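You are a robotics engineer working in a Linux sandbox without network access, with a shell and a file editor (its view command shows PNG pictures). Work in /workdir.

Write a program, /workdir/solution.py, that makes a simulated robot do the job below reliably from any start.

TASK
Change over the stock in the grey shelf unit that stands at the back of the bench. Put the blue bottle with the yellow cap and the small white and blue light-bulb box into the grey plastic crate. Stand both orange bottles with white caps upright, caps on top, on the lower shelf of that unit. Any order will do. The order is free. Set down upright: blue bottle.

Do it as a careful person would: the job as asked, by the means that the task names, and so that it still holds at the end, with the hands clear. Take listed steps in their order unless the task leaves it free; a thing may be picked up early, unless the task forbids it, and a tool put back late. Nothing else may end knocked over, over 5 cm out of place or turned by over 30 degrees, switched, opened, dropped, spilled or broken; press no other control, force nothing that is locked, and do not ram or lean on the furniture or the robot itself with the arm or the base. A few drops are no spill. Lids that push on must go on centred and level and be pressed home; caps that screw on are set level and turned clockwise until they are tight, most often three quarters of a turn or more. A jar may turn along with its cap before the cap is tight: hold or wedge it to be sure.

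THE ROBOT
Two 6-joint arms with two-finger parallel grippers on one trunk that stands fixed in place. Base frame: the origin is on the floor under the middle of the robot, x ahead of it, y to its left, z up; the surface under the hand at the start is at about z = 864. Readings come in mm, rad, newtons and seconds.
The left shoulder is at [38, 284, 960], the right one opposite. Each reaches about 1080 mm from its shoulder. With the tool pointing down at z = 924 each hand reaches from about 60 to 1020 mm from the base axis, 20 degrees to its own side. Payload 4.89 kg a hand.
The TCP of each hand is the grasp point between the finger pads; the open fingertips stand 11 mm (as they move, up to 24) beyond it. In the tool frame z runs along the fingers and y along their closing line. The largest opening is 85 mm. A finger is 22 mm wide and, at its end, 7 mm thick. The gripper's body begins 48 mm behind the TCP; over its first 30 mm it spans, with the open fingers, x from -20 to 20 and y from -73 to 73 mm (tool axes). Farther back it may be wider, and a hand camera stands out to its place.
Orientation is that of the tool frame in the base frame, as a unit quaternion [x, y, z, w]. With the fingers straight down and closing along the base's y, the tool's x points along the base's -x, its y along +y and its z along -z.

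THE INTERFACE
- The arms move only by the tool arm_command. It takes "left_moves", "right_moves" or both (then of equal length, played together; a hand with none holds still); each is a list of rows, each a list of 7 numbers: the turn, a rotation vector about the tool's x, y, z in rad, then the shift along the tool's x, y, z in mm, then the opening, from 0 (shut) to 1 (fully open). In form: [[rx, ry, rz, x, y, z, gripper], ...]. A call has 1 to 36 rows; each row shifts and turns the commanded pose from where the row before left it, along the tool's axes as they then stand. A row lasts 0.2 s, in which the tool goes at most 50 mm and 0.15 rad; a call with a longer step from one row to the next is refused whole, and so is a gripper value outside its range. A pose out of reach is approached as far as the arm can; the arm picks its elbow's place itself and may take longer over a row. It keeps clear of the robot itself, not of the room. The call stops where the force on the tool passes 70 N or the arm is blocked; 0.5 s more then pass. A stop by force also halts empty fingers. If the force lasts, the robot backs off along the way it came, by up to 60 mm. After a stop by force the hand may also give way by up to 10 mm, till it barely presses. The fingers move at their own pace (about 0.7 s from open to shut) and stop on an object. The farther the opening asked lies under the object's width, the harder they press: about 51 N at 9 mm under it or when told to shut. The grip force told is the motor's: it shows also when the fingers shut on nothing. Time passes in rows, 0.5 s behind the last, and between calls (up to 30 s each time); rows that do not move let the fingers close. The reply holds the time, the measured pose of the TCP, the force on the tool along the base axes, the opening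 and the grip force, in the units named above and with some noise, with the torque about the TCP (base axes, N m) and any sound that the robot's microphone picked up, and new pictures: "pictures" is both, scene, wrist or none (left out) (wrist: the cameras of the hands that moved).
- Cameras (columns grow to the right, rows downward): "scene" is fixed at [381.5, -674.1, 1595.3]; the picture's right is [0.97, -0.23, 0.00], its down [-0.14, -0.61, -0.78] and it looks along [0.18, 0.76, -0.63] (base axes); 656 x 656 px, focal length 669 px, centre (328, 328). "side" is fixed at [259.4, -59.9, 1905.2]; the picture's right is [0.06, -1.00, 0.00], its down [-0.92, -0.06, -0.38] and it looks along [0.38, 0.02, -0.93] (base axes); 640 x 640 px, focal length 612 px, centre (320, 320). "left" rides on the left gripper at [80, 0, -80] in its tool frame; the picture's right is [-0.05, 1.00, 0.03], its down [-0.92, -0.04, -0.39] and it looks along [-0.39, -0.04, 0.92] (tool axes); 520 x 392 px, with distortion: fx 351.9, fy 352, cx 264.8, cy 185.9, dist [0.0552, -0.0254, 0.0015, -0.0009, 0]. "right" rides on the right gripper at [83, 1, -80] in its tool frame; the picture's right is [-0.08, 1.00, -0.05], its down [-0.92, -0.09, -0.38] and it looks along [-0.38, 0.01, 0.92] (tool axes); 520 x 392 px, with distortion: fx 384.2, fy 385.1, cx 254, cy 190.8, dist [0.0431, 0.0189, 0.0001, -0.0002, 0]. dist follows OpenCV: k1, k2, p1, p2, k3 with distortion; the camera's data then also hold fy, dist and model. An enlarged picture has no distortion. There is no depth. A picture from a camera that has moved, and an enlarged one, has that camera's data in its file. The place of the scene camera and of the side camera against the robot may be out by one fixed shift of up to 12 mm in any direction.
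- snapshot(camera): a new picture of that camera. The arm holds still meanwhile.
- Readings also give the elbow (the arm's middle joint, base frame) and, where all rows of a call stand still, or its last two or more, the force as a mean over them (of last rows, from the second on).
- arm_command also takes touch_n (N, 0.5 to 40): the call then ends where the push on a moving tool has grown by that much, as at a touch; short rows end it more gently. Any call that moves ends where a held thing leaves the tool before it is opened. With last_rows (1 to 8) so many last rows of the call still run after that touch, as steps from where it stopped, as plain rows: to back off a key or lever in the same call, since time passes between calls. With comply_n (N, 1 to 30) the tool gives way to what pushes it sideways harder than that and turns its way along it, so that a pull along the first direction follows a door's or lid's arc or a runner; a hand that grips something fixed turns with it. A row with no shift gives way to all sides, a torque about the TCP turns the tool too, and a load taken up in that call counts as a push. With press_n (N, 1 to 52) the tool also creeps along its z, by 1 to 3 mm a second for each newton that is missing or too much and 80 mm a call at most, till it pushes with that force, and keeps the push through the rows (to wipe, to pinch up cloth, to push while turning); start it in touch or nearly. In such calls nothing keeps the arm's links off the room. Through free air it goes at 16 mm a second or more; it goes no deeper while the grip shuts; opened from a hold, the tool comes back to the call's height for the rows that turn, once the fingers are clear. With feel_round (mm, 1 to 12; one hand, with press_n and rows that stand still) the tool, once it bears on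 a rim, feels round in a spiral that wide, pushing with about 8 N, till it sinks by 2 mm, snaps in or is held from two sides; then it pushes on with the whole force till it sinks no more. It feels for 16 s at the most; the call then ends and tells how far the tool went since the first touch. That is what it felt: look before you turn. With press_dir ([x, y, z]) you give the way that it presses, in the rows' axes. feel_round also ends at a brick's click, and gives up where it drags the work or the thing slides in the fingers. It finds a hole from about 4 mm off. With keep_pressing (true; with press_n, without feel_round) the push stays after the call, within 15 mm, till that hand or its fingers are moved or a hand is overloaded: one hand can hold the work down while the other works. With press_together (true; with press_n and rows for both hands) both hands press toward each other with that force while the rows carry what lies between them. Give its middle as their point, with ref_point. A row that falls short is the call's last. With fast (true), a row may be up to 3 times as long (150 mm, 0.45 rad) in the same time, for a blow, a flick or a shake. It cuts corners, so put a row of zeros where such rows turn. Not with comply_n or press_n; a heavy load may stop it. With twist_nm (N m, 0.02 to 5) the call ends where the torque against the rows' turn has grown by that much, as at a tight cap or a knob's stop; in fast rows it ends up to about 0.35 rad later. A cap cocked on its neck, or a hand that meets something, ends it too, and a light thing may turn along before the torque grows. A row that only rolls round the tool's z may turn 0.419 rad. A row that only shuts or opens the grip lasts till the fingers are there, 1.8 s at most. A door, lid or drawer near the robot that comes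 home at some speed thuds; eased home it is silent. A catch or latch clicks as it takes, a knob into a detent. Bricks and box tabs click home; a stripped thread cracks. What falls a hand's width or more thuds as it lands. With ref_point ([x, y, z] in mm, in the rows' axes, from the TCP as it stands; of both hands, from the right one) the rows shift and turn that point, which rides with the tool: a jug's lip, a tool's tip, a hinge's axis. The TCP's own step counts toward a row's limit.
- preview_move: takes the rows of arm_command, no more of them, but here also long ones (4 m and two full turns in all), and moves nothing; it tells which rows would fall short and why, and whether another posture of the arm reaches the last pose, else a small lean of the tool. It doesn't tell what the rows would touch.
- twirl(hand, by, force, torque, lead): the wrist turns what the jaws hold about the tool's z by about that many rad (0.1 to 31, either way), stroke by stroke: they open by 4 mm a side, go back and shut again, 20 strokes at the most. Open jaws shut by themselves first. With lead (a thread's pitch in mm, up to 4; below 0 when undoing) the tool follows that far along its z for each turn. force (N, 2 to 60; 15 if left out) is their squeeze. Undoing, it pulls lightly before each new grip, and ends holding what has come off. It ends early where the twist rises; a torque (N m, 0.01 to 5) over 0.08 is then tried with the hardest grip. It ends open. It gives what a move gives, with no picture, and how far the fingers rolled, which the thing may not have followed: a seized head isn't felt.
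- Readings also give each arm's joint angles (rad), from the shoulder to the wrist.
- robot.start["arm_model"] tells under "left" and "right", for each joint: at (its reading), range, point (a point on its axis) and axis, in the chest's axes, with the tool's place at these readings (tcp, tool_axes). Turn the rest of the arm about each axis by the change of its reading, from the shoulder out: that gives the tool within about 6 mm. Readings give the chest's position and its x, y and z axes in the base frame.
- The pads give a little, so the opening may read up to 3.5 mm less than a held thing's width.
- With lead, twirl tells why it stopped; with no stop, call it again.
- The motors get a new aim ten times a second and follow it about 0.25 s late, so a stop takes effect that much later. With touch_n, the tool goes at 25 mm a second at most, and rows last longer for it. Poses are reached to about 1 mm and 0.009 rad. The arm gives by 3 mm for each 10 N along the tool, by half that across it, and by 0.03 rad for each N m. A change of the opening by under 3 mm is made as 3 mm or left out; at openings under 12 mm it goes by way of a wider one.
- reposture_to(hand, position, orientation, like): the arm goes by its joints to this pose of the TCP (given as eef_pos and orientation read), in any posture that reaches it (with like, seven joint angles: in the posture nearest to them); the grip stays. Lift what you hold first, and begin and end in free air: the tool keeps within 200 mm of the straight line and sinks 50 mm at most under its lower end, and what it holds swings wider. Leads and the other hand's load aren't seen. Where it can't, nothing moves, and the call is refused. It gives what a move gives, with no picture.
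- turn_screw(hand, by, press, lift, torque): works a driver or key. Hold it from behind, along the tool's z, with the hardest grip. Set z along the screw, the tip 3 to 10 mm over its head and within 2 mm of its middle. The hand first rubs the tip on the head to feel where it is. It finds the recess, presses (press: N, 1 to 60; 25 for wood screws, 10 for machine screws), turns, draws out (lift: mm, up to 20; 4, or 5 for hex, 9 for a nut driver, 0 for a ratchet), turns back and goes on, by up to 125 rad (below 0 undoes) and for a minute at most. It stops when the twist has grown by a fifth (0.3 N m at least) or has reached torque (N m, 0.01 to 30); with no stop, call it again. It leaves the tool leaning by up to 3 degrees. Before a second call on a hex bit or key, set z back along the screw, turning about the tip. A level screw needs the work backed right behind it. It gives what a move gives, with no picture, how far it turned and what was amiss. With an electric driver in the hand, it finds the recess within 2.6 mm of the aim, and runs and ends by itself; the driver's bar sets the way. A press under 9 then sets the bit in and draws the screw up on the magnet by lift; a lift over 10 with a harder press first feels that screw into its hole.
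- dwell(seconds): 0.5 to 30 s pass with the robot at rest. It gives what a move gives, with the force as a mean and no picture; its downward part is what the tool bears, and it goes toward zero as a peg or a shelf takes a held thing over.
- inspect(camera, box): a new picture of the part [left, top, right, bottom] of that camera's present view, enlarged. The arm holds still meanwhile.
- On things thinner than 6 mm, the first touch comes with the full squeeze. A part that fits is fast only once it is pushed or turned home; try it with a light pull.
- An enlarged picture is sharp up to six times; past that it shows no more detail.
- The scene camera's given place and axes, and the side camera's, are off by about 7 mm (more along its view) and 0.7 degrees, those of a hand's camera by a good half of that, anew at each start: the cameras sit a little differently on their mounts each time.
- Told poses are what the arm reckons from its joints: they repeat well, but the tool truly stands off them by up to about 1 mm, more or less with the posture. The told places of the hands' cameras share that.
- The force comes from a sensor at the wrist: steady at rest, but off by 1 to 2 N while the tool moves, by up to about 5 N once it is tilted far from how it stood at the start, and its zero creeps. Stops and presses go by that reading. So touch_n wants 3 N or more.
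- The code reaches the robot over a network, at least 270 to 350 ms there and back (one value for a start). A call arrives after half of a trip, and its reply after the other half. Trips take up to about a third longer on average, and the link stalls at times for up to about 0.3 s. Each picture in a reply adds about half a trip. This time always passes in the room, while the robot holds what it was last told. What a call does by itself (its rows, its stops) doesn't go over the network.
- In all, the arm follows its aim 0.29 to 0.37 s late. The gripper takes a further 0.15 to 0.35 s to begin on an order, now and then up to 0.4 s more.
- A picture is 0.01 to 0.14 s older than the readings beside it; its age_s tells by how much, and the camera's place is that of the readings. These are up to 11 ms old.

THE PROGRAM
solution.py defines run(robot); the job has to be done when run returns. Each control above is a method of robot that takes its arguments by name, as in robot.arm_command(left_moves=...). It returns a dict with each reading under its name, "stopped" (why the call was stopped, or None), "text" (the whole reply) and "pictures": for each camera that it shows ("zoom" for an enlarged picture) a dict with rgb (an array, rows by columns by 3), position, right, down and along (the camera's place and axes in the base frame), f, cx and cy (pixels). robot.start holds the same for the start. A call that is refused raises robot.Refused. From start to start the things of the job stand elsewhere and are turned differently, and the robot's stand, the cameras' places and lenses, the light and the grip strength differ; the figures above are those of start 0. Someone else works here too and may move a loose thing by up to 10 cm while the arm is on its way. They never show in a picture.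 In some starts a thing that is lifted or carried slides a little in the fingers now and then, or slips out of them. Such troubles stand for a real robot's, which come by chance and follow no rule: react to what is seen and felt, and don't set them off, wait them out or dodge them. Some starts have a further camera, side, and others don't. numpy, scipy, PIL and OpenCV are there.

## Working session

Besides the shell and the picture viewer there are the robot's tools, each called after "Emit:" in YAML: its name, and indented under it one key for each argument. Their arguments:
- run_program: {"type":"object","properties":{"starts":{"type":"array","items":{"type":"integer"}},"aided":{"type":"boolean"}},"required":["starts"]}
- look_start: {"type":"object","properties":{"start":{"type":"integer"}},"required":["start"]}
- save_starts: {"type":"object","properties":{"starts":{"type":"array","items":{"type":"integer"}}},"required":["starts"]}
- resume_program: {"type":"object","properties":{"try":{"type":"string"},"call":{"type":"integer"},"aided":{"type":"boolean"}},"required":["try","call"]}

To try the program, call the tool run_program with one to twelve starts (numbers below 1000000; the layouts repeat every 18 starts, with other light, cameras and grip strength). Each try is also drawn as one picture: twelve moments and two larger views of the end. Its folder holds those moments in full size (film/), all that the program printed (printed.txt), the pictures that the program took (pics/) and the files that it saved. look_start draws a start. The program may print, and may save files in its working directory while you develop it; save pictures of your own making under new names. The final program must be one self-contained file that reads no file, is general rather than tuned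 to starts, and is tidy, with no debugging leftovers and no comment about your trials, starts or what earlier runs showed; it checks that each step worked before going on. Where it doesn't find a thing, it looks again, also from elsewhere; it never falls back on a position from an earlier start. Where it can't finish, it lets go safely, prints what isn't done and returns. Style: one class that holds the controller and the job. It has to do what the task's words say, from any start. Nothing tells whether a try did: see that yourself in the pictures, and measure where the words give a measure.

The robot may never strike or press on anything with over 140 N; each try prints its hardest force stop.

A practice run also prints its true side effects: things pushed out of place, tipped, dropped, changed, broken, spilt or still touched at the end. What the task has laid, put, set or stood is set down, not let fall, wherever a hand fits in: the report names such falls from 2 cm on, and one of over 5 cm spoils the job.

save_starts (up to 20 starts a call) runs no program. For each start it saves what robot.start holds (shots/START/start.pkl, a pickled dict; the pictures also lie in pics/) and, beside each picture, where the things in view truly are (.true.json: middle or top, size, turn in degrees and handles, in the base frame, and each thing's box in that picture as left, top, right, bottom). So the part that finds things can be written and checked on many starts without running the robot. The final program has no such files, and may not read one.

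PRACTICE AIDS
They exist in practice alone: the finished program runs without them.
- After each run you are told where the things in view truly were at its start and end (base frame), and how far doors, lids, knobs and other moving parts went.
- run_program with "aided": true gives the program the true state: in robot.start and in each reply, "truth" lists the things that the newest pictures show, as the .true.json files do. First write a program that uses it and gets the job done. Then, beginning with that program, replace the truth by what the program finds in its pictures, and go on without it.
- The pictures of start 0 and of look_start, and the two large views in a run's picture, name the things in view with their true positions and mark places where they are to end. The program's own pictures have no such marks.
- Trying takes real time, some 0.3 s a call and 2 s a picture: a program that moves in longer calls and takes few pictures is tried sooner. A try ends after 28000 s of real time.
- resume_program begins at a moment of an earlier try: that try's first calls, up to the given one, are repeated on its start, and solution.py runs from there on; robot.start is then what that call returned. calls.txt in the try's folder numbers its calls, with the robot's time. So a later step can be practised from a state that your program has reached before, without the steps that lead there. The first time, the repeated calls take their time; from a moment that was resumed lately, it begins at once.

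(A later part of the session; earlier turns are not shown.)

```bash
cd /workdir; cat src/a_head.py src/b_shapes.py
```

```text
"""Change over the stock of a shelf unit with a two-armed robot.

Things are found by fitting their shapes to the pictures, arm moves are planned round
them, and every pick and set-down is checked by sight and by feel.

Lengths are in mm, angles in rad, forces in N. A pose is a 4 x 4 matrix; a thing's own
origin is the middle of its foot. The jaws always close along a level line, so the state
of a hand is (x, y, z, heading, pitch), with the pitch measured down from level.
"""
from itertools import islice, product
from types import SimpleNamespace

import cv2
import numpy as np
from scipy.ndimage import maximum_filter1d
from scipy.spatial.transform import Rotation

DEG = np.pi / 180
UP = np.array([0.0, 0.0, 1.0])
HANDS = ("left", "right")
FULL_OPENING = 85
PAD_MIDDLE = 5  # how far the middle of the pads lies beyond the TCP
HOVER = 12  # height of a load over its support just after a lift and before a set-down
RISE = np.array([0, 0, 1, 0, 0])
STATE_MM = np.array([1, 1, 1, 250, 250])  # what each part of a state counts as a length
SHELF_TOP = 70
CRATE_FLOOR = 12

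# Colours of surfaces, and for each the mix of red, green and blue that falls at its outline.
ORANGE, BLUE, YELLOW, WHITE, GREY, DARK, LABEL = range(7)
CONTRAST = np.float32([[1, -.5, -.5], [-1, 0, 1], [1, 0, -1], [.2, .4, .4], [.2, .4, .4]])
REVERSED = np.float32([0, 0, 0, .3, 1, 0])  # how much an outline counts where that mix rises instead
# Rounds of a search: points rated on the shape, tries made of each pose, poses kept, share of the slack.
SEARCH_ROUNDS = ((24, 1, 3000, 1), (70, 1, 500, 1), (70, 8, 150, 1), (150, 8, 50, .8), (300, 12, 15, .6),
                 (1000, 16, 5, .45), (1000, 40, 3, .33), (1000, 60, 1, .25))


# ---- Geometry ----

inverse = np.linalg.inv


def norm(vectors):
    return np.linalg.norm(vectors, axis=-1)


def dot(first, second):
    return np.einsum("...i,...i->...", first, second)


def unit(vectors):
    return vectors / (norm(vectors)[..., None] + 1e-9)


def level(heading):
    return np.stack([np.cos(heading), np.sin(heading), np.zeros_like(heading)], -1)


def heading_of(vectors):
    return np.arctan2(vectors[..., 1], vectors[..., 0])


def grid(*axes):
    """Every combination of the given values, one to a row."""
    return np.stack(np.meshgrid(*axes, indexing="ij"), -1).reshape(-1, len(axes)).astype(float)


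def pose_from_axes(x, y, z, place):
    pose = np.zeros(np.shape(place)[:-1] + (4, 4))
    pose[..., :3, :] = np.stack([x, y, z, place], -1)
    pose[..., 3, 3] = 1
    return pose


def make_pose(place=(0, 0, 0), turn=(0, 0, 0)):
    """Poses from places and rotation vectors."""
    place, turn = np.broadcast_arrays(np.asarray(place, float), np.asarray(turn, float))
    return pose_from_axes(*np.moveaxis(Rotation.from_rotvec(turn.copy()).as_matrix(), -1, 0), place)


def level_pose(rows):
    """Poses from rows of (x, y, z, yaw)."""
    return make_pose(rows[..., :3], rows[..., 3:] * UP)


def turned(pose, vectors):
    return vectors @ np.swapaxes(pose[..., :3, :3], -1, -2)


def placed(pose, points):
    return turned(pose, points) + (pose[..., None, :3, 3] if np.ndim(points) > 1 else pose[..., :3, 3])


def turn_of(pose):
    return Rotation.from_matrix(pose[..., :3, :3]).as_rotvec()


def along_line(start, end, step):
    """Points from start to end, both included, at most a step apart."""
    return np.linspace(start, end, int(np.ceil(norm(np.subtract(end, start)) / step)) + 1)


def solids_of(pose, blocks):
    """Blocks (lowest corner, highest corner) as solids: (way into its frame, half size, padding)."""
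    return [(make_pose(-(low + high) / 2) @ inverse(pose), (high - low) / 2, 0)
            for low, high in np.array(blocks, float)]


def rod_solid(start, end, radius):
    way = unit(end - start)
    across = unit(np.cross(way, [1, 2, 3]))
    pose = pose_from_axes(way, across, np.cross(way, across), (start + end) / 2)
    return inverse(pose), np.array([norm(end - start) / 2, 0, 0]), radius


def distance_to(solids, points):
    """How far each point is from the nearest solid."""
    columns = np.ones((4, points.size // 3), np.float32)
    columns[:3] = points.reshape(-1, 3).T
    nearest = np.full(columns.shape[1], 1e3, np.float32)
    for into, half, padding in solids:
        outside = np.maximum(abs(np.float32(into[:3]) @ columns) - np.float32(half[:, None]), 0)
        nearest = np.minimum(nearest, np.sqrt(np.einsum("ij,ij->j", outside, outside)) - padding)
    return nearest.reshape(points.shape[:-1])


def first_hit(solids, origins, rays):
    """After how many of its own lengths each ray meets a solid."""
    nearest = np.full(len(rays), np.inf)
    for into, half, padding in solids:
        slope = 1 / (into[:3, :3] @ rays.T + 1e-9)
        middle = -placed(into, np.atleast_2d(origins)).T * slope
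        spread = (half[:, None] + padding) * abs(slope)
        enter, leave = (middle - spread).max(0), (middle + spread).min(0)
        nearest = np.where((enter < leave) & (enter > 0), np.minimum(nearest, enter), nearest)
    return nearest


def colour_matches(rgb):
    """For each pixel and each colour, how well the two agree, from -1 to 1; common colours tell little."""
    hue, saturation, value = cv2.split(cv2.cvtColor(rgb, cv2.COLOR_RGB2HSV))
    orange, blue, yellow = (np.minimum((width - abs((hue - middle + 180) % 360 - 180)) / 4, (saturation - .42) / .1)
                            for middle, width in ((10, 21), (220, 18), (45, 18)))
    grey = (.4 - saturation) / .1
    white, dark = np.minimum(grey, [(value - 60) / 30, (135 - value) / 30])
    matches = np.dstack([orange, blue, yellow, white, grey, dark, -orange])
    return np.float16(matches.clip(-1, np.float32([1, 1, 1, 0, 0, 0, 0])))


def edge_distances(rgb):
    """For each of eight directions and each pixel, the distance to the nearest edge that faces that way."""
    light = cv2.GaussianBlur(np.log(rgb + 40), (0, 0), .8)
    across, down = (np.int16(1000 * cv2.Sobel(light, -1, *order)) for order in ((1, 0), (0, 1)))
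    faintest = max(3.3 * float(np.percentile(np.hypot(across, down).max(2), 35)), 80)
    edges = cv2.Canny(across, down, faintest, 2 * faintest, L2gradient=True) > 0
    doubled = np.angle(((across + 1j * np.float32(down)) ** 2).sum(2))
    masks = [np.uint8(~edges | (np.cos(doubled - way * np.pi / 4) < .85)) for way in range(8)]
    return np.float16([cv2.distanceTransform(mask, cv2.DIST_L2, 3).clip(0, 999) for mask in masks])


# ---- Shapes of the things ----

def outline_rows(first, second, first_normal, second_normal, colour, one_sided=False):
    """Rows of two neighbouring surface points with their normals, a colour and a flag.

    An outline runs between the two wherever only one of them faces the camera; on a
    one-sided row that has to be the first."""
    parts = np.broadcast_arrays(first, second, first_normal, second_normal)
    marks = [np.broadcast_to(mark, parts[0].shape[:-1])[..., None] for mark in (colour, one_sided)]
    return np.concatenate([*parts, *marks], -1).reshape(-1, 14).astype(np.float32)


def creases(lines, step):
    """Outline rows for straight edges that show from every side."""
    rows = []
    for start, end in lines:
        points = along_line(start, end, step)[1:-1]
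        way = unit(np.subtract(end, start))
        one = unit(np.cross(way, [1, 2, 3]))
        other = np.cross(way, one)
        rows += [outline_rows(points, points, one, other, GREY),
                 outline_rows(points, points, other, -one, GREY)]
    return np.vstack(rows)


def cuboid(low, high, colour, step):
    """Outline rows and surface rows (point, normal times area, colour) of a block."""
    middle, half = np.add(low, high) / 2, np.diag(np.subtract(high, low) / 2)
    outline, surface = [], []
    for axis, sign in product(range(3), (1, -1)):
        out, across, way = sign * half[axis], half[axis - 1], half[axis - 2]
        for side in (across, -across):
            points = middle + out + side + along_line(-way, way, step)[1:-1]
            outline += [outline_rows(points, points, unit(out), unit(side), colour),
                        outline_rows(points[::2], points[::2], unit(out), -unit(side), GREY, one_sided=True)]
        area = norm(across) * norm(way) / 4
        surface += [[*middle + out + a * across + b * way, *unit(out) * area, colour]
                    for a, b in product((-.8, -.27, .27, .8), repeat=2)]
    return np.vstack(outline), np.array(surface, np.float32)


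def bottle(sections, label):
    """Outline and surface rows of a bottle.

    Sections are (z, half width, half thickness, squareness, colour); the label on both
    flat faces is (lowest z, highest z)."""
    sections = np.array(sections, float)
    rings = [np.linspace(a, b, int(norm(b[:2] - a[:2]) // 8) + 1, endpoint=False)
             for a, b in zip(sections, sections[1:])]
    colour = np.concatenate([[ring[0, 4]] * len(ring) for ring in rings])
    z, wide, thick, power = np.vstack(rings).T[:4, :, None]
    angle = np.arange(40) * np.pi / 20
    cos, sin = np.cos(angle), np.sin(angle)
    radius = (abs(cos) ** power + abs(sin) ** power) ** (-1 / power)
    points = np.stack([wide * radius * cos, thick * radius * sin, z + 0 * cos], -1)
    around = (np.roll(points, -1, 1) - np.roll(points, 1, 1)) / 2
    rises = unit(np.diff(points, axis=0))
    normals = unit(np.cross(around, np.vstack([rises[:1], rises]) + np.vstack([rises, rises[-1:]])))
    areas = norm(np.cross(around, np.gradient(points, axis=0)))[..., None]
    broad = abs(radius * cos) < .84
    labelled = broad & (z >= label[0]) & (z <= label[1])
    edging = np.where(labelled, GREY, colour[:, None])
    outline = [outline_rows(points, np.roll(points, 1, 1), normals, np.roll(normals, 1, 1), edging),
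               outline_rows(points[:-1], points[1:], normals[:-1], normals[1:], edging[:-1])[::2]]
    for height, inward in zip(label, (UP, -UP)):
        hem = broad & (z == height)
        outline.append(outline_rows(points[hem], points[hem], inward + 2 * normals[hem],
                                    inward - 2 * normals[hem], colour[0], one_sided=True))
    surface = np.dstack([points, normals * areas, np.where(labelled, LABEL, colour[:, None])])
    return np.vstack(outline), np.float32(surface.reshape(-1, 7)[::3])


def shelf_looks():
    lines = [((-80, -307, z), (-80, 307, z)) for z in (50.5, 68, 381, 400)]
    lines += [((88, -307, z), (88, 307, z)) for z in (69, 400, 500)]
    for y in (-308.5, 308.5):
        lines += [((-80, y, 0), (-80, y, 500)), ((-80, y, 500), (90, y, 500)),
                  ((90, y, SHELF_TOP), (90, y, 500))]
    return creases(lines, 25), cuboid((-80, -310, 52), (90, 310, 430), DARK, 25)[1]


def crate_looks():
    lines = [((x, -125, 110), (x, 125, 110)) for x in (-155, 155)]
    lines += [((-155, y, 110), (155, y, 110)) for y in (-125, 125)]
    rim, surface = cuboid((-164, -134, 96), (164, 134, 109), GREY, 16)
    return np.vstack([creases(lines, 16), rim]), surface[:0]


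def balls_in(low, high, rounding):
    """Balls (x, y, z, radius) that fill a block: large ones inside, small ones along its edges."""
    balls = []
    for radius, faces in (((high - low).min() / 2, 0), (rounding, 2)):
        first, last = low + radius, high - radius
        centres = grid(*[along_line([a], [b], 28)[:, 0] for a, b in zip(first, last)])
        centres = centres[(np.isclose(centres, first) | np.isclose(centres, last)).sum(1) >= faces]
        balls += [[*centre, radius + 1] for centre in centres]
    return balls


def shape(looks, blocks, holds=(), rounding=15):
    """All that is known of a kind of thing, in its own frame.

    A hold is (point, axis that the jaws close along or None if it is round, width, openings
    to ask for in turn until the grip bites, merit)."""
    blocks = np.array(blocks, float)
    outline, surface = map(np.random.default_rng(0).permutation, looks)
    return SimpleNamespace(
        outline=outline, surface=surface, blocks=blocks, middle=UP * blocks[-1, 1] / 2,
        spine=np.outer((.2, .5, .8), UP * blocks[-1, 1]),
        corners=np.vstack([grid(*block.T) for block in blocks]),
        balls=np.vstack([balls_in(*block, rounding) for block in blocks]) if holds else None,
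        holds=[SimpleNamespace(point=np.array(point), axis=axis, width=width, squeezes=squeezes, merit=merit)
               for point, axis, width, squeezes, merit in holds])


# The unit's x points into it. Its frame also carries the bench and the room that the arms
# keep out of: the wall, the racks to the left and the equipment on the bench to the right.
SHELF, CRATE = "shelf unit", "crate"
CLEANERS = ("first orange bottle", "second orange bottle")
GEL, BULB, BATTERIES = "blue bottle", "light-bulb box", "battery box"
STOCK = (*CLEANERS, GEL, BULB)
BENCH = [[(-680, -1300, -60), (200, 350, 0)]]
KEEP_OUT = [[(90, -2000, 0), (300, 2000, 1500)], [(-340, 500, -500), (90, 2000, 1500)],
            [(-240, -1300, 0), (90, -390, 130)], [(-200, -1300, 0), (90, -390, 300)],
            [(-680, -1300, 0), (90, -715, 70)]]
CLEANER_SHAPE = shape(
    bottle([(0, 30, 12, 2.8, ORANGE), (0, 39, 19, 2.8, ORANGE), (4, 43, 22.5, 2.8, ORANGE),
            (35, 43, 22.3, 2.8, ORANGE), (100, 39.3, 20.5, 2.8, ORANGE), (145, 41, 21.8, 2.8, ORANGE),
            (158.5, 40.5, 21.8, 2.8, ORANGE), (177, 38.3, 21.5, 2.8, ORANGE), (185, 34, 20.3, 2.5, ORANGE),
            (192, 22, 17, 2.2, ORANGE), (195, 15, 15, 2, ORANGE), (200, 15, 15, 2, ORANGE),
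            (200, 18.7, 18.7, 2, GREY), (229.5, 18.6, 18.6, 2, GREY), (230.5, 17, 17, 2, GREY),
            (230.5, 0, 0, 2, GREY)], (35, 158.5)),
    [[(-43, -22.5, 0), (43, 22.5, 55)], [(-40, -21, 55), (40, 21, 176)],
     [(-34, -19, 152), (34, 19, 189)], [(-18, -18, 189), (18, 18, 230)]],
    [((0, 0, 215), None, 37, [0], 0), ((0, 0, 150), 1, 42, [0], 0), ((0, 0, 110), 0, 76, [0], -8)])
SHAPES = {
    SHELF: shape(shelf_looks(), [
        [(-80, -307, 50), (88, 307, SHELF_TOP)], [(-80, -307, 381), (88, 307, 400)],
        [(-80, -310, 0), (90, -307, 500)], [(-80, 307, 0), (90, 310, 500)],
        [(88, -310, 0), (90, 310, 500)]]),
    CRATE: shape(crate_looks(), [
        [(-160, -130, 0), (160, 130, CRATE_FLOOR)],
        [(-165, -135, 0), (-155, 135, 110)], [(155, -135, 0), (165, 135, 110)],
        [(-165, -135, 0), (165, -125, 110)], [(-165, 125, 0), (165, 135, 110)]]),
    CLEANERS[0]: CLEANER_SHAPE,
    CLEANERS[1]: CLEANER_SHAPE,
    GEL: shape(
        bottle([(0, 28, 12, 2.6, BLUE), (0, 35, 18, 2.6, BLUE), (5, 40, 23, 2.6, BLUE),
                (16, 40, 23, 2.6, BLUE), (108, 40.5, 23, 2.6, BLUE), (116, 39, 22.4, 2.6, BLUE),
                (150, 23, 16.5, 2.2, BLUE), (170, 12, 12, 2, BLUE), (175, 11.5, 11.5, 2, BLUE),
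                (175, 15, 15, 2, YELLOW), (191.5, 15, 15, 2, YELLOW), (192.5, 14, 14, 2, YELLOW),
                (192.5, 0, 0, 2, YELLOW)], (16, 116)),
        [[(-40, -22.5, 0), (40, 22.5, 122)], [(-30, -19, 122), (30, 19, 148)],
         [(-15, -15, 148), (15, 15, 215)]],
        [((0, 0, 184), None, 30, [0], 0), ((0, 0, 102), 1, 45, [0], 0), ((0, 0, 95), 0, 79, [0], -8)]),
    BULB: shape(cuboid((-30, -30, 0), (30, 30, 115), WHITE, 10), [[(-30, -30, 0), (30, 30, 115)]],
                [((off * axis, off * (1 - axis), z), axis, 60, [54.5, 51.3, 48], -abs(off) / 4)
                 for off, z, axis in product((0, -22, 22), (30, 58, 85), (0, 1))], rounding=6),
    BATTERIES: shape(cuboid((-47, -26, 0), (47, 26, 40), ORANGE, 10), [[(-48, -26, 0), (48, 26, 40)]]),
}
```

```bash
cd /workdir; cat src/c_robot.py src/d_class.py
```

```text
# ---- Shape of the robot ----

TRUNK = [[(-200, -560, 700), (190, 560, 800)], [(-120, -30, 800), (-60, 30, 1450)],
         [(-190, -110, 1420), (10, 110, 1700)],
         [(-15, 345, 800), (135, 495, 1030)], [(-15, -495, 800), (135, -345, 1030)]]
# The ranges of the six joints, less where the arm is stretched or the wrist is flat or folded back.
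JOINT_RANGES = np.array([(-2.8, 2.8), (-1.0, 1.8), (.3, 2.7), (-1.0, 4.6), (.25, 2.52), (-3.0, 3.0)])
LINK_RADII = (65, 62, 65, 48, 50, 50)
# Balls along the arm: link, share of its length, radius.
ARM_BALLS = np.array([(link, share, LINK_RADII[link])
                      for link, *span in ((1, .5, 1, 4), (2, .5, .9, 2), (3, .1, .9, 9), (4, -.1, 1, 4),
                                          (5, -.2, .7, 3))
                      for share in np.linspace(*span)])


def tool_pose(states):
    heading, pitch = states[..., 3], states[..., 4:]
    along = level(heading) * np.cos(pitch) - UP * np.sin(pitch)
    closing = level(heading + np.pi / 2)
    return pose_from_axes(np.cross(closing, along), closing, along, states[..., :3])


def arm_at(hand, states):
    """The arm's corners from shoulder to wrist, its joint angles, and their room to spare as a length."""
    side = 1 if hand == "right" else -1
    x, y, z, tcp = np.moveaxis(tool_pose(states)[..., :3, :], -1, 0)
    shoulder = np.array([60, -420 * side, 960])
    wrist = tcp - 242 * z - shoulder
    reach = np.maximum(norm(wrist[..., :2]), 135)
    swing = heading_of(wrist) - np.arcsin(side * 134 / reach)
    ahead, inward = level(swing), level(swing + side * np.pi / 2)
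    lean = np.arctan2(-dot(z, ahead), -z[..., 2])
    last_link = ahead * np.cos(lean)[..., None] - UP * np.sin(lean)[..., None]
    knuckle = wrist - 100 * last_link
    out, high = dot(knuckle, ahead), knuckle[..., 2]
    upper, fore = 425, 392
    bend = np.arccos(np.clip((out ** 2 + high ** 2 - upper ** 2 - fore ** 2) / (2 * upper * fore), -1, 1))
    lift = np.arctan2(out, high) - np.arctan2(fore * np.sin(bend), upper + fore * np.cos(bend))
    elbow = upper * (ahead * np.sin(lift)[..., None] + UP * np.cos(lift)[..., None])
    joints = np.stack([swing, lift, bend, lift + bend - lean, np.arccos(np.clip(dot(z, inward), -1, 1)),
                       np.arctan2(dot(last_link, y), -dot(last_link, x))], -1)
    spare = np.minimum(joints - JOINT_RANGES[:, 0], JOINT_RANGES[:, 1] - joints).min(-1)
    spare = np.min([spare, 3.0 - abs(states[..., 3] - swing), 1.5 - abs(states[..., 4] - 1.2)], 0)
    corners = np.stack([0 * wrist, 138 * inward, elbow + 138 * inward, elbow + 7 * inward,
                        knuckle - 127 * inward, knuckle, wrist], -2)
    return SimpleNamespace(corners=shoulder + corners, joints=joints,
                           spare=np.minimum(200 * spare, reach - 190))


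def arm_balls(corners):
    link, share = ARM_BALLS[:, 0].astype(int), ARM_BALLS[:, 1:2]
    return corners[..., link, :] * (1 - share) + corners[..., link + 1, :] * share


def hand_balls(opening, camera):
    """Balls (x, y, z, radius) that cover a gripper and its camera, in the tool frame."""
    jaw = opening / 2
    tip = np.sqrt(57 ** 2 - (jaw - 4.5) ** 2) - 31.5
    quarter = [((7, jaw + 4, tip - 4), (7, jaw + 5, tip - 34), 4.5),
               ((11, jaw + 9, tip - 45), (9, jaw + 25, tip - 52), 9.5),
               ((8, .7 * jaw + 36, tip - 67), (8, 61, tip - 98), 10),
               ((9, .4 * jaw + 8, -60), (9, .4 * jaw + 8, -60), 11),
               ((19, 19, -119), (19, 19, -119), 15)]
    rods = [(flip * start, flip * end, radius)
            for flip in grid((1, -1), (1, -1), [1]) for start, end, radius in quarter]
    case = placed(camera, -13 * UP)
    rods += [((0, 0, -68), (0, 0, -68), 20), ((0, -30, -88), (0, 30, -88), 21),
             ((0, 0, -140), (0, 0, -180), 43), ((0, 0, -220), (0, 0, -262), 48),
             ((-44, -10, -98), (-44, 10, -98), 15), ((-44, -10, -113), (-44, 10, -113), 15),
             ((-38, 0, -180), (-38, 0, -180), 14), ((42, 0, -122), case, 12), (case, case, 23)]
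    return np.array([[*centre, radius] for start, end, radius in rods
                     for centre in along_line(start, end, 2 * radius)])


def unwound(hand, states):
    """The same states with their headings within half a turn of the arm's own."""
    states = np.array(states, float)
    swing = arm_at(hand, states).joints[..., 0]
    states[..., 3] = swing + (states[..., 3] - swing + np.pi) % (2 * np.pi) - np.pi
    return states


def backed(states, distance):
    """The states drawn back along the fingers."""
    states = np.array(states, float)
    states[..., :3] -= distance * tool_pose(states)[..., :3, 2]
    return states


def apart(first, second):
    return norm((first - second) * STATE_MM)


def between(start, end, step):
    return along_line(start * STATE_MM, end * STATE_MM, step) / STATE_MM


def camera_pose(picture):
    return pose_from_axes(*(np.array(picture[key], float) for key in ("right", "down", "along", "position")))


def comfort(room):
    """The merit of having so much free room: it falls steeply as the room runs out."""
    return -100 / (np.clip(room, 0, 30) + 2)


class Changeover:
    """The controller of both arms and the job that they do."""

    def __init__(self, robot):
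        self.robot = robot
        self.reading = robot.start
        self.random = np.random.default_rng(0)
        self.cameras = robot.start["pictures"]
        self.fixed_cameras = [camera for camera in self.cameras if camera not in HANDS]
        self.lenses = {hand: inverse(self.tool(hand)) @ camera_pose(self.cameras[hand]) for hand in HANDS}
        self.mounts = {camera: np.eye(4) for camera in self.cameras}  # corrections to their told poses
        self.openings = dict.fromkeys(HANDS, FULL_OPENING)
        self.poses = {}  # where each thing was last seen
        self.missing = set(SHAPES)
        self.surveyed = False
        self.load = None  # the grasp on the thing that is being held

    # ---- Readings and commands ----

    def tool(self, hand):
        return make_pose(self.reading[hand + "_eef_pos"],
                         Rotation.from_quat(self.reading[hand + "_orientation"]).as_rotvec())

    def state(self, hand):
        _, closing, along, place = self.tool(hand)[:3].T
        heading = heading_of(closing) - np.pi / 2
        return unwound(hand, [*place, heading, np.arctan2(-along[2], along @ level(heading))])

    def command(self, hand, steps, **options):
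        """Sends rows of turns and shifts, and tells why they were stopped, if they were."""
        rows = [[*map(float, step), float(self.openings[hand] / FULL_OPENING)] for step in steps]
        self.reading = self.robot.arm_command(**{hand + "_moves": rows}, **options)
        if self.load:
            self.poses[self.load.name] = self.tool(self.load.hand) @ self.load.grip
        return self.reading["stopped"]

    def set_jaws(self, hand, opening):
        self.openings[hand] = min(opening, FULL_OPENING)
        self.command(hand, np.zeros((3, 6)))

    def weigh(self, hand, sink=0):
        """The downward force on the tool at rest, after it has sunk by so much."""
        self.command(hand, [[0, 0, 0, *-sink * self.tool(hand)[2, :3]], *np.zeros((4, 6))])
        return -self.reading.get(hand + "_mean force", self.reading[hand + "_ft_force"])[2]

    def follow(self, hand, path, pace=33, **options):
        """Runs along a path, slowly where there is little room, and tells why it stopped, if it did."""
        pace = np.minimum(np.maximum(self.present_room(hand)(path[1:]).min(1), 5), pace)
        joint_steps = abs(np.diff(arm_at(hand, path).joints, axis=0)).max(1)
        times = np.r_[0, np.cumsum(np.maximum(apart(path[1:], path[:-1]) / pace, joint_steps / .14))]
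        ticks = np.linspace(0, times[-1], int(times[-1]) + 2)[1:]
        states = np.column_stack([np.interp(ticks, times, part) for part in path.T])
        for leg in np.array_split(states, len(states) // 30 + 1):
            poses = np.vstack([[self.tool(hand)], tool_pose(leg)])
            moves = inverse(poses[:-1]) @ poses[1:]
            steps = np.c_[turn_of(moves), moves[:, :3, 3]]
            shares = int(norm(steps[0, :3]) / .145) + 1
            steps = np.vstack([steps[0] / shares] * shares + [steps[1:]])
            stopped = self.command(hand, steps, **options)
            if stopped or apart(self.state(hand), leg[-1]) > 12:
                return stopped or "the arm fell short"
        return None

    def move(self, hand, goal, stop_short=0, **options):
        """Goes to a state by a free way, or to within so much of it along that way."""
        path = self.route(self.present_room(hand), self.state(hand), goal)
        if path is None:
            raise RuntimeError(f"the {hand} hand found no free way")
        to_go = np.cumsum(apart(path[1:], path[:-1])[::-1])
        path = path[:max(2, 1 + np.count_nonzero(to_go >= stop_short))]
        stopped = self.follow(hand, path, 22 if self.load else 33, **options)
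        if stopped:
            raise RuntimeError(stopped)

    # ---- Free ways ----

    def solids(self, without=()):
        return [solid for name, pose in self.poses.items() if name not in without
                for solid in solids_of(pose, SHAPES[name].blocks)]

    @staticmethod
    def arm_solids(hand, state, margin=0):
        corners = [*arm_at(hand, state).corners, backed(state, 70)[:3]]
        return [rod_solid(*rod) for rod in zip(corners, corners[1:], np.r_[LINK_RADII, 95] + margin)]

    def obstacles(self, hand, without=()):
        """All that a hand has to keep clear of; a bottle not yet seen may stand anywhere on the bench."""
        other = HANDS[hand == "left"]
        solids = self.solids(without) + solids_of(np.eye(4), TRUNK)
        solids += self.arm_solids(other, self.state(other), margin=40)
        if SHELF not in self.poses:
            return solids + solids_of(np.eye(4), [[(320, -2000, 0), (2000, 2000, 1110)]])
        unseen = [] if self.surveyed else [[(-540, -1300, 0), (0, 330, 240)]]
        return solids + solids_of(self.poses[SHELF], BENCH + KEEP_OUT + unseen)

    def room(self, hand, opening, solids, load=None):
        """A function that tells, for states of a hand, the room left round each part of arm and load."""
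        balls = hand_balls(opening, self.lenses[hand])
        outermost = balls[balls[:, 3] > 10]
        if load:
            carried = SHAPES[load.name].balls.copy()
            carried[:, :3] = placed(load.grip, carried[:, :3])
            balls, outermost = np.vstack([balls, carried]), np.vstack([outermost, carried[::4]])
        radii = np.r_[balls[:, 3], ARM_BALLS[:, 2]]

        def room_at(states):
            arm, tool = arm_at(hand, states), tool_pose(states)
            centres = np.concatenate([placed(tool, balls[:, :3]), arm_balls(arm.corners)], 1)
            parts = [distance_to(solids, centres) - radii, arm.spare]
            for link in (1, 3):
                rod = (arm.corners[:, link + 1] - arm.corners[:, link])[:, None]
                offsets = placed(tool, outermost[:, :3]) - arm.corners[:, link, None]
                offsets -= np.clip(dot(offsets, rod) / dot(rod, rod), 0, 1)[..., None] * rod
                parts.append((norm(offsets) - outermost[:, 3]).min(1) - LINK_RADII[link] + 8)
            return np.column_stack(parts)
        return room_at

    def present_room(self, hand):
        load = self.load if self.load and self.load.hand == hand else None
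        opening = min(self.reading[hand + "_grip_width"], FULL_OPENING)
        return self.room(hand, opening, self.obstacles(hand, [load.name] if load else []), load)

    def route(self, room, start, goal):
        """A path of closely spaced states that keeps the widest margin that can be had, or None."""
        ends = np.array([start, goal])
        at_ends = room(ends).min(1) - 1.5
        straight = np.vstack([between(start, goal, 5), goal])
        if apart(start, goal) < 100 and room(straight).min() > min(*at_ends, 20):
            return straight
        for margin, widening in ((30, .2), (20, .08), (13, .04), (7, .01)):
            def clear(states):
                needed = (at_ends + widening * apart(states[:, None], ends)).min(1)
                return room(states).min(1) > np.minimum(needed, margin)

            if clear(straight).all():
                return straight
            path = self.connect(clear, [self.way_out(room, end, margin + 5) for end in ends])
            if path is not None:
                return self.shortened(clear, path)
        return None

    @staticmethod
    def way_out(room, state, wanted):
        """Small steps from a tight place toward more room."""
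        nudges = grid(*[(0, 1, -1)] * 5)
        nudges = 5 * unit(nudges[abs(nudges).sum(1) <= 2]) / STATE_MM
        path = [state]
        for _ in range(50):
            gaps = room(path[-1] + nudges)
            best = np.exp(-gaps / 2.5).sum(1).argmin()
            if best == 0 or gaps[0].min() > wanted:
                break
            path.append(path[-1] + nudges[best])
        return path

    def connect(self, clear, seeds):
        """Grows a random tree from each of two paths until they meet; the path from root to root."""
        trees = [SimpleNamespace(states=seed, parents=list(range(-1, len(seed) - 1))) for seed in seeds]

        def grow(tree, target):
            nearest = int(apart(np.array(tree.states), target).argmin())
            line = between(tree.states[nearest], target, 8)[:60]
            free = np.argmin(np.r_[clear(line), False])
            for state in line[:free][:0:-5][::-1]:
                tree.states.append(state)
                tree.parents.append(nearest)
                nearest = len(tree.states) - 1
            return nearest

        def to_root(tree, node):
            return [] if node < 0 else [tree.states[node]] + to_root(tree, tree.parents[node])

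        for attempt in range(300):
            one, other = trees[attempt % 2], trees[1 - attempt % 2]
            around = one.states[self.random.integers(len(one.states))]
            scatter = self.random.choice([40, 100, 200]) * (self.random.normal(size=5) + RISE / 2)
            tips = [grow(one, around + scatter / STATE_MM)]
            tips.append(grow(other, one.states[tips[0]]))
            if apart(one.states[tips[0]], other.states[tips[1]]) < 1e-3:
                corners = to_root(one, tips[0])[::-1] + to_root(other, tips[1])
                corners = corners[::-1] if attempt % 2 else corners
                return np.vstack([between(a, b, 8) for a, b in zip(corners, corners[1:])])
        return None

    def shortened(self, clear, path):
        """Straightens stretches of a path, in all of its parts or in some."""
        for attempt in range(120):
            first, last = np.sort(self.random.choice(len(path), 2, replace=False))
            straight = np.linspace(path[first], path[last], last - first + 1)
            stretch = (np.where(self.random.random(5) < .4, straight, path[first:last + 1]) if attempt % 2
                       else np.vstack([between(path[first], path[last], 8), path[last]]))
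            if clear(stretch).all():
                path = np.vstack([path[:first], stretch, path[last + 1:]])
        return path

    # ---- Where to look from ----

    def middle(self, name):
        return placed(self.poses[name], SHAPES[name].middle)

    def work_area(self):
        """Points that should stay in sight: the things, or at first what the fixed cameras point at."""
        if SHELF in self.poses:
            return np.vstack([placed(self.poses[SHELF], grid((-450, -50), (-250, 0, 250), [120])),
                              *map(self.middle, self.poses)])
        poses = np.array([camera_pose(self.cameras[camera]) for camera in self.fixed_cameras])
        aims = poses[:, :3, 3] + poses[:, :3, 2] * (1000 - poses[:, 2:3, 3]) / poses[:, 2:3, 2]
        return np.clip(aims.mean(0), (500, -900, 0), (900, 900, 1000)) + grid((-200, 200), (-250, 0, 250), (-100, 200))

    def stand_aside(self, hand):
        """Parks a hand facing the work, where it hides least of it from the fixed cameras."""
        side = 1 if hand == "left" else -1
        bearing, distance, height = grid(np.array([20, 50, 80]) * DEG * side, (400, 500), (1230, 1400)).T
        places = (60, 420 * side, 0) + level(bearing) * distance[:, None] + UP * height[:, None]
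        work = self.work_area()
        states = unwound(hand, np.c_[places, heading_of(work.mean(0) - places), 0 * height + 55 * DEG])
        eyes = np.repeat([self.cameras[camera]["position"] for camera in self.fixed_cameras], len(work), 0)
        rays = np.tile(work, (len(self.fixed_cameras), 1)) - eyes
        merits = comfort(self.present_room(hand)(states).min(1))
        for number, state in enumerate(states):
            arm = self.arm_solids(hand, state)
            merits[number] += min(distance_to(arm, work).min(), 600) / 150
            merits[number] -= 10 * np.mean(first_hit(arm, eyes, rays) < 1)
        ways = apart(states, self.state(hand))
        for best in np.argsort(ways / 600 - merits)[:3]:
            if ways[best] < 80 or self.attempt(self.move, hand, states[best]):
                return

    def viewpoint(self, hand, target, heading, pitch, distance):
        """A free state from which the hand's camera sees a point, as near as may be to the view asked for."""
        views = grid(heading + np.arange(-90, 91, 15) * DEG, np.arange(30, 106, 15) * DEG,
                     distance + np.arange(-50, 451, 100))
        states = np.c_[np.zeros((len(views), 3)), views[:, :2]]
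        eyes = tool_pose(states) @ self.lenses[hand]
        rays = views[:, 2:] * turned(eyes, np.array([0, -.1, 1]))
        states[:, :3] = target - rays - eyes[:, :3, 3]
        states = unwound(hand, states)
        cost = norm((views - (heading, pitch, distance)) * (1, 2, .004))
        cost += 3 * (first_hit(solids_of(self.poses[SHELF], SHAPES[SHELF].blocks), target - rays, rays) < 1)
        cost[self.present_room(hand)(states).min(1) < 33] = np.inf
        return states[cost.argmin()] if np.isfinite(cost.min()) else None
```

```bash
cd /workdir; cat src/e_vision.py
```

```text
    # ---- Pictures ----

    def look(self, cameras):
        """New views from some cameras, free of distortion."""
        boxes = {camera: [0, 0, *self.cameras[camera]["rgb"].shape[1::-1]] for camera in cameras}
        return [self.make_view(camera, self.robot.inspect(camera=camera, box=box)["pictures"]["zoom"])
                for camera, box in boxes.items()]

    def make_view(self, camera, picture):
        """A picture with its camera's data, its match with each colour, and the depth of the robot in it."""
        rgb = cv2.GaussianBlur(np.float32(picture["rgb"]), (0, 0), .8)
        view = SimpleNamespace(camera=camera, told=inverse(camera_pose(picture)), focal=float(picture["f"]),
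                               centre=np.float32([picture["cx"], picture["cy"]]) - .5, rgb=rgb,
                               matches=colour_matches(rgb), distances=edge_distances(rgb), robot=np.full(rgb.shape[:2], np.inf, np.float32))
        balls = []
        for hand in HANDS:
            gripper = hand_balls(min(self.reading[hand + "_grip_width"], FULL_OPENING), self.lenses[hand])
            arm = arm_balls(arm_at(hand, self.state(hand)).corners)
            balls += zip(placed(self.into(view) @ self.tool(hand), gripper[:, :3]), gripper[:, 3])
            balls += zip(placed(self.into(view), arm), ARM_BALLS[:, 2])
        all_round = unit(grid(*[np.arange(-2, 3)] * 3))
        for centre, radius in sorted(balls, key=lambda ball: -ball[0][2]):
            points = centre + all_round * (radius + 2.5 + centre[2] / 100)
            if points[:, 2].min() > 15:
                cv2.fillConvexPoly(view.robot, cv2.convexHull(np.int32(self.pixels(view, points))), centre[2])
        return view

    def into(self, view):
        """The way from the base frame into a view's camera."""
        return self.mounts[view.camera] @ view.told

    @staticmethod
    def pixels(view, points):
        return view.centre + view.focal * points[..., :2] / np.maximum(points[..., 2:], 1)

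    def lookup(self, view, points):
        """The row and column at which points show, and whether they are in the picture and clear of the robot."""
        column, row = np.moveaxis(np.int32(self.pixels(view, points) + .5), -1, 0)
        height, width = view.robot.shape
        inside = (column > 1) & (column < width - 2) & (row > 1) & (row < height - 2) & (points[..., 2] > 15)
        spots = row.clip(0, height - 1), column.clip(0, width - 1)
        return spots, inside & (view.robot[spots] > points[..., 2])

    def depths(self, view, solids, pixels):
        """How far along a camera's axis the nearest solid lies at each of some pixels."""
        camera = inverse(self.into(view))
        rays = np.c_[(pixels - view.centre) / view.focal, np.ones(len(pixels))]
        return first_hit(solids, camera[:3, 3], turned(camera, rays))

    @staticmethod
    def contour(rows, poses):
        """The outline points of a shape at poses in a camera's frame: pose number, point, normal and colour."""
        eyes = -np.einsum("nji,nj->ni", poses[:, :3, :3], poses[:, :3, 3])
        one = eyes @ rows[:, 6:9].T - dot(rows[:, 0:3], rows[:, 6:9])
        other = eyes @ rows[:, 9:12].T - dot(rows[:, 3:6], rows[:, 9:12])
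        on = np.nonzero((one * other < 0) & (one * rows[:, 13] >= 0))
        poses, rows, share = poses[on[0]], rows[on[1]], (one[on] / (one[on] - other[on]))[:, None]
        points = dot(poses[:, :3, :3], (rows[:, 0:3] + share * (rows[:, 3:6] - rows[:, 0:3]))[:, None])
        normals = dot(poses[:, :2, :3], (rows[:, 6:9] + share * (rows[:, 9:12] - rows[:, 6:9]))[:, None])
        return on[0], points + poses[:, :3, 3], unit(normals), np.int32(rows[:, 12])

    # ---- Fitting shapes to pictures ----

    def edges(self, name, pose, view, reach):
        """The points of a thing's outline, each with its offset to the picture's edge within reach."""
        _, points, normals, colours = self.contour(SHAPES[name].outline, self.into(view) @ pose[None])
        shown = self.lookup(view, points)[1]
        if shown.any():
            hiding = self.solids([name]) + solids_of(pose, SHAPES[name].blocks if name in (SHELF, CRATE) else [])
            shown &= self.depths(view, hiding, self.pixels(view, points)) > points[:, 2] - 14
        if shown.sum() < 5:
            return None
        points, normals, colours = points[shown], normals[shown], colours[shown]
        scale = view.focal / np.median(points[:, 2])
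        span = int(np.clip(reach * scale, 3, 45))
        steps = np.arange(-span - 2, span + 3)
        spots = self.pixels(view, points)[:, None] + steps[:, None] * normals[:, None]
        sideways = (normals[:, ::-1] * [1, -1])[:, None]
        strips = sum(cv2.remap(view.rgb, np.float32(spots + shift * sideways), None, cv2.INTER_LINEAR,
                               borderMode=cv2.BORDER_REPLICATE) for shift in (-2, 0, 2)) / 3
        fall = -np.gradient(dot(strips, CONTRAST[colours, None]), axis=1)
        fall = np.maximum(fall, -fall * REVERSED[colours, None])
        before, here, after = fall[:, :-2], fall[:, 1:-1], fall[:, 2:]
        peaks = here / (here + 4) * ((here >= before) & (here > after) & (here > .8))
        offsets = steps[1:-1] + np.clip((after - before) / (2 * (2 * here - before - after) + 1e-6), -.5, .5)

        # The points first vote for one shift of the whole outline; each then takes its edge near that.
        soft = np.max([maximum_filter1d(peaks, 2 * k + 1, axis=1) * np.exp(-(k / (1 + span / 6)) ** 2)
                       for k in range(2 + span // 3)], 0)
        shifts = grid(*[np.linspace(-span, span, 21)] * 2)
        shifts = shifts[norm(shifts) <= span]
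        each = np.arange(len(points))
        votes = soft[each, np.rint(shifts @ normals.T).astype(int) + span + 1].mean(1)
        shift = shifts[np.argmax(votes * (1 - .15 * (norm(shifts) / span) ** 2))]
        weights = peaks * np.exp(-((offsets - (normals @ shift)[:, None]) / (1.5 + span / 3)) ** 2)
        best = each, weights.argmax(1)
        return SimpleNamespace(points=points, normals=normals, offsets=offsets[best], weights=weights[best],
                               noise=.6 * np.hypot(1, scale))

    def holding(self, name):
        return self.load is not None and self.load.name == name

    def freedom(self, name, poses):
        """For poses of a thing, the frame in which it can move, and how freely it turns and shifts on each axis."""
        if self.holding(name):
            return self.tool(self.load.hand), np.array([.03, .06, .02, 2, .7, 2])
        askew = abs(poses[..., 2, :3]).max(-1, keepdims=True) < np.cos(2 * DEG)
        spreads = np.where(askew, [.03, .03, 4, 3, 3, 3], [.0005, .0005, 4, 3, 3, .3 if self.surveyed else 2])
        spreads[..., 2] /= norm(turned(poses, SHAPES[name].corners - SHAPES[name].middle)[..., :2]).max(-1)
        return make_pose(placed(poses, SHAPES[name].middle)), spreads

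    def fit(self, poses, views, reaches, cameras=()):
        """The poses of things, moved until outlines and edges agree; some cameras may move on their mounts too."""
        names = list(poses)
        pivots, spreads = map(list, zip(*map(self.freedom, names, poses.values())))
        spreads += [np.repeat((.007, 4) if camera in HANDS else (.013, 12), 3) for camera in cameras]
        stiffness = np.diag(np.ravel(spreads) ** -2.0)
        total = np.ravel([np.r_[turn_of(pose), pose[:3, 3]]
                          for pose in [np.eye(4)] * len(names) + [self.mounts[camera] for camera in cameras]])
        for reach in reaches:
            equations = [np.zeros((1, len(total) + 2))]
            for (number, name), view in product(enumerate(names), views):
                found = self.edges(name, poses[name], view, reach)
                if found is None:
                    continue
                points, back = found.points, inverse(self.into(view) @ pivots[number])
                pull = np.c_[found.normals, -dot(found.normals, points[:, :2]) / points[:, 2]]
                pull *= view.focal / points[:, 2:] / found.noise
                slopes = np.zeros((len(points), len(spreads), 6))
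                slopes[:, number] = np.c_[np.cross(placed(back, points), turned(back, pull)), turned(back, pull)]
                if view.camera in cameras:
                    slopes[:, len(names) + cameras.index(view.camera)] = np.c_[np.cross(points, pull), pull]
                equations.append(np.c_[found.weights * min(1, 30 / len(points)), found.offsets / found.noise,
                                       slopes.reshape(len(points), -1)])
            equations = np.vstack(equations)
            weights, offsets, slopes = equations[:, 0], equations[:, 1], equations[:, 2:]
            trust = weights
            for tolerance in (6, 3, 2, 1.5, 1.5):
                step = np.linalg.solve(slopes.T * trust @ slopes + stiffness,
                                       slopes.T @ (trust * offsets) - stiffness @ total)
                trust = weights / (1 + ((offsets - slopes @ step) / tolerance) ** 2) ** 2
            total += step
            moves = make_pose(step.reshape(-1, 6)[:, 3:], step.reshape(-1, 6)[:, :3])
            for name, pivot, move in zip(names, pivots, moves):
                poses[name] = pivot @ move @ inverse(pivot) @ poses[name]
            for camera, move in zip(cameras, moves[len(names):]):
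                self.mounts[camera] = move @ self.mounts[camera]
        return poses

    # ---- Finding things ----

    def judge(self, name, views):
        """A function that tells, for poses of a thing, how much the views speak for each and how much they show.

        A full view counts one. Outlines may be off by a slack; a share of the shape is quicker to rate."""
        shape, others = SHAPES[name], self.solids([name])
        screens = []
        for view in views:
            rows, columns = (np.arange(0, size, 4) + 1.5 for size in view.robot.shape)
            depths = self.depths(view, others, grid(rows, columns)[:, ::-1]).reshape(len(rows), -1)
            screens.append(np.float32(depths + 10).repeat(4, 0).repeat(4, 1))

        def rate(poses, slack, detail=1000):
            surface = shape.surface[:detail]
            totals = np.zeros((2, len(poses)))
            for view, screen in zip(views, screens):
                local = np.float32(self.into(view) @ poses)
                points = placed(local, surface[:, :3])
                areas = np.maximum(-dot(turned(local, surface[:, 3:6]), points), 0) / dot(points, points) ** 1.5
                spots, free = self.lookup(view, points)
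                areas *= (free & (screen[spots] > points[..., 2])) / (areas.sum(1, keepdims=True) + 1e-12)
                matches = np.maximum(view.matches[(*spots, np.int32(surface[:, 6]))], np.float32(-4 / slack))
                totals += dot(areas, matches), areas.sum(1)

                number, points, normals, _ = self.contour(shape.outline[:2 * detail], local)
                spots, free = self.lookup(view, points)
                lengths = (free & (screen[spots] > points[:, 2])) / np.bincount(number)[number]
                leeway = slack + abs(points[:, 2]) * (.003 if self.surveyed else .012)
                ways = np.int32(heading_of(normals) * 8 / np.pi + [[8.5], [12.5]]) % 8
                misses = view.distances[(ways, *spots)] * points[:, 2] / view.focal / leeway
                along, across = np.clip(1.15 - misses, 0, 1)
                scores = along - across - .1
                if name == BULB:  # it has no telling colour, but is brighter than what is round it
                    out = leeway[:, None] * np.pad(normals, ((0, 0), (0, 1)))
                    inner, outer = (view.rgb[self.lookup(view, points + way)[0]].min(1) + 20 for way in (-out, out))
                    scores += np.clip(2 * np.log(inner / outer) - .2, -.5, .4)
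                totals += [np.bincount(number, lengths * part, len(poses)) for part in (scores, 1)]
            if self.holding(name):  # it may turn between the pads, but seldom slides
                pads = placed(inverse(self.poses[name]) @ self.tool(self.load.hand), PAD_MIDDLE * UP)
                totals[0] -= norm(placed(poses - self.poses[name], pads)) / 70
            elif name not in (SHELF, CRATE):
                totals[0] -= 2 * totals[1] * (distance_to(others, placed(poses, shape.spine)).min(1) < 3)
            return totals / 2
        return rate

    def guesses(self, name):
        """Ever wider sets of poses that a thing may have, each with the slack that its spacing calls for."""
        if name == SHELF:
            if name in self.poses:
                shifts = np.arange(-45, 46, 15)
                yield self.poses[name] @ level_pose(grid(shifts, shifts, shifts / 2, shifts / 600)), 7
            distance, bearing, turn = grid(np.arange(650, 1450, 35), np.arange(-80, 81, 2), np.arange(-36, 37, 6)).T
            yield level_pose(np.c_[level(bearing * DEG) * distance[:, None] + 860 * UP, (bearing + turn) * DEG]), 30
        elif self.holding(name):
            moves = grid([0], np.arange(-100, 101, 5) * DEG, [0], np.arange(-30, 31, 10), [0], np.arange(-30, 31, 10))
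            yield self.tool(self.load.hand) @ make_pose(moves[:, 3:], moves[:, :3]) @ self.load.grip, 8
        else:
            tilts = (0, 90) if name in STOCK else (0,)
            if name in self.poses:
                near = self.middle(name) + grid(*[np.arange(-135, 136, 15)] * 2, [0])
                yield self.resting(name, near, tilts), 10
            if name in (GEL, BULB):
                shelf = grid(np.arange(-60, 61, 15), np.arange(-285, 286, 15), [0])
                yield self.resting(name, placed(self.poses[SHELF], shelf), tilts), 10
            bench = grid(np.arange(-650, 60, 25), np.arange(-725, 330, 25), [0])
            yield self.resting(name, placed(self.poses[SHELF], bench), tilts), 16

    def settled(self, name, poses):
        """Poses of a thing, each brought to rest on the bench, the lower shelf or the crate."""
        shape, bench = SHAPES[name], self.poses[SHELF]
        starts = placed(poses, shape.middle) * (1, 1, 0) + (bench[2, 3] + 300) * UP
        falls = np.minimum(first_hit(self.solids([name, BATTERIES, *STOCK]), starts, 0 * starts - UP), 300)
        rises = starts[:, 2] - falls - placed(poses, shape.corners)[..., 2].min(1)
        return make_pose(rises[:, None] * UP) @ poses

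    def resting(self, name, points, tilts):
        """The poses of a thing that rests at some points, turned any way."""
        yaws, tilts = grid(np.arange(19) * 360 / 19, tilts).T[..., None] * DEG
        turns = make_pose(turn=yaws * UP) @ make_pose(turn=tilts * (1, 0, 0)) @ make_pose(-SHAPES[name].middle)
        return self.settled(name, (make_pose(points)[:, None] @ turns).reshape(-1, 4, 4))

    def search(self, name, rate, poses, slack):
        """The best pose near any of many, which are thinned out and then shaken ever more finely."""
        for detail, tries, keep, fineness in SEARCH_ROUNDS:
            poses = np.repeat(poses, tries, 0)
            pivots, spreads = self.freedom(name, poses)
            shakes = self.random.normal(size=(len(poses), 6)) * spreads * slack * fineness / 6
            shakes[::tries] = 0
            poses = pivots @ make_pose(shakes[:, 3:], shakes[:, :3]) @ inverse(pivots) @ poses
            scores = np.concatenate([rate(batch, slack * fineness, detail)[0]
                                     for batch in np.array_split(poses, len(poses) // 1000 + 1)]).reshape(-1, tries)
            order = np.argsort(-scores.max(1))
            poses = poses[order * tries + scores.argmax(1)[order]]
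            cells = np.c_[placed(poses, SHAPES[name].spine[::2]).reshape(-1, 6) // (1.5 * slack),
                          heading_of(poses[:, :3, 0]) % np.pi // (np.pi / 4)]
            poses = poses[np.sort(np.unique(cells, axis=0, return_index=True)[1])[:keep]]
        return poses[0]

    def locate(self, name, views, trust=1):
        """Refits a thing where it was. Unless it fits well there, it is sought farther and farther away.

        The greater the trust in the old pose, the more clearly another one has to be better."""
        rate = self.judge(name, views)
        fair = .12 if name == SHELF else .24

        def finding(pose, reaches=(12, 8, 5, 3)):
            pose = self.fit({name: pose}, views, reaches if self.surveyed else ())[name]
            evidence, shown = rate(pose[None], 3)[:, 0]
            self.trace.append(SimpleNamespace(pose=pose, evidence=evidence, shown=shown, quality=evidence / (shown + .05)))
            return self.trace[-1]

        self.trace = []
        best = SimpleNamespace(evidence=.2, quality=0)
        if name not in self.missing:
            best = finding(self.poses[name], ())
            if best.shown < .25:
                return
            refitted = finding(best.pose)
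            if refitted.evidence > best.evidence + .04 * trust:
                best = refitted
        if best.quality < fair * (2.5 - 1.2 * trust):
            for poses, slack in self.guesses(name):
                other = finding(self.search(name, rate, poses, slack))
                if (other.quality > max(best.quality + .2 * trust, fair)
                        and other.evidence > max(best.evidence, .2 * trust) + .2 * trust):
                    best = other
                if best.quality > fair / 2:
                    break
        if best.quality > fair / 3:
            self.poses[name] = best.pose
            self.missing.discard(name)
        elif not self.holding(name):
            self.missing.add(name)

    def observe(self, views):
        """Brings the poses of all loose things up to date, and with them how the load sits in the hand."""
        for name in sorted([*STOCK, BATTERIES, CRATE], key=self.holding, reverse=True):
            self.locate(name, views, .1 if self.holding(name) and name != BULB else 1)
        if self.load:
            self.load.grip = inverse(self.tool(self.load.hand)) @ self.poses[self.load.name]

    def calibrate(self, views):
        """Finds everything and how the cameras sit; then, with the cameras known, once more."""
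        for reaches in ((25, 20, 14, 10, 7, 5), (7, 5, 4, 3)):
            for name in SHAPES:
                self.locate(name, views, trust=0)
            self.rough = dict(self.poses)
            found = {name: pose for name, pose in self.poses.items() if name not in self.missing}
            self.poses.update(self.fit(found, views, reaches, list(self.cameras)))
            self.surveyed = True
```

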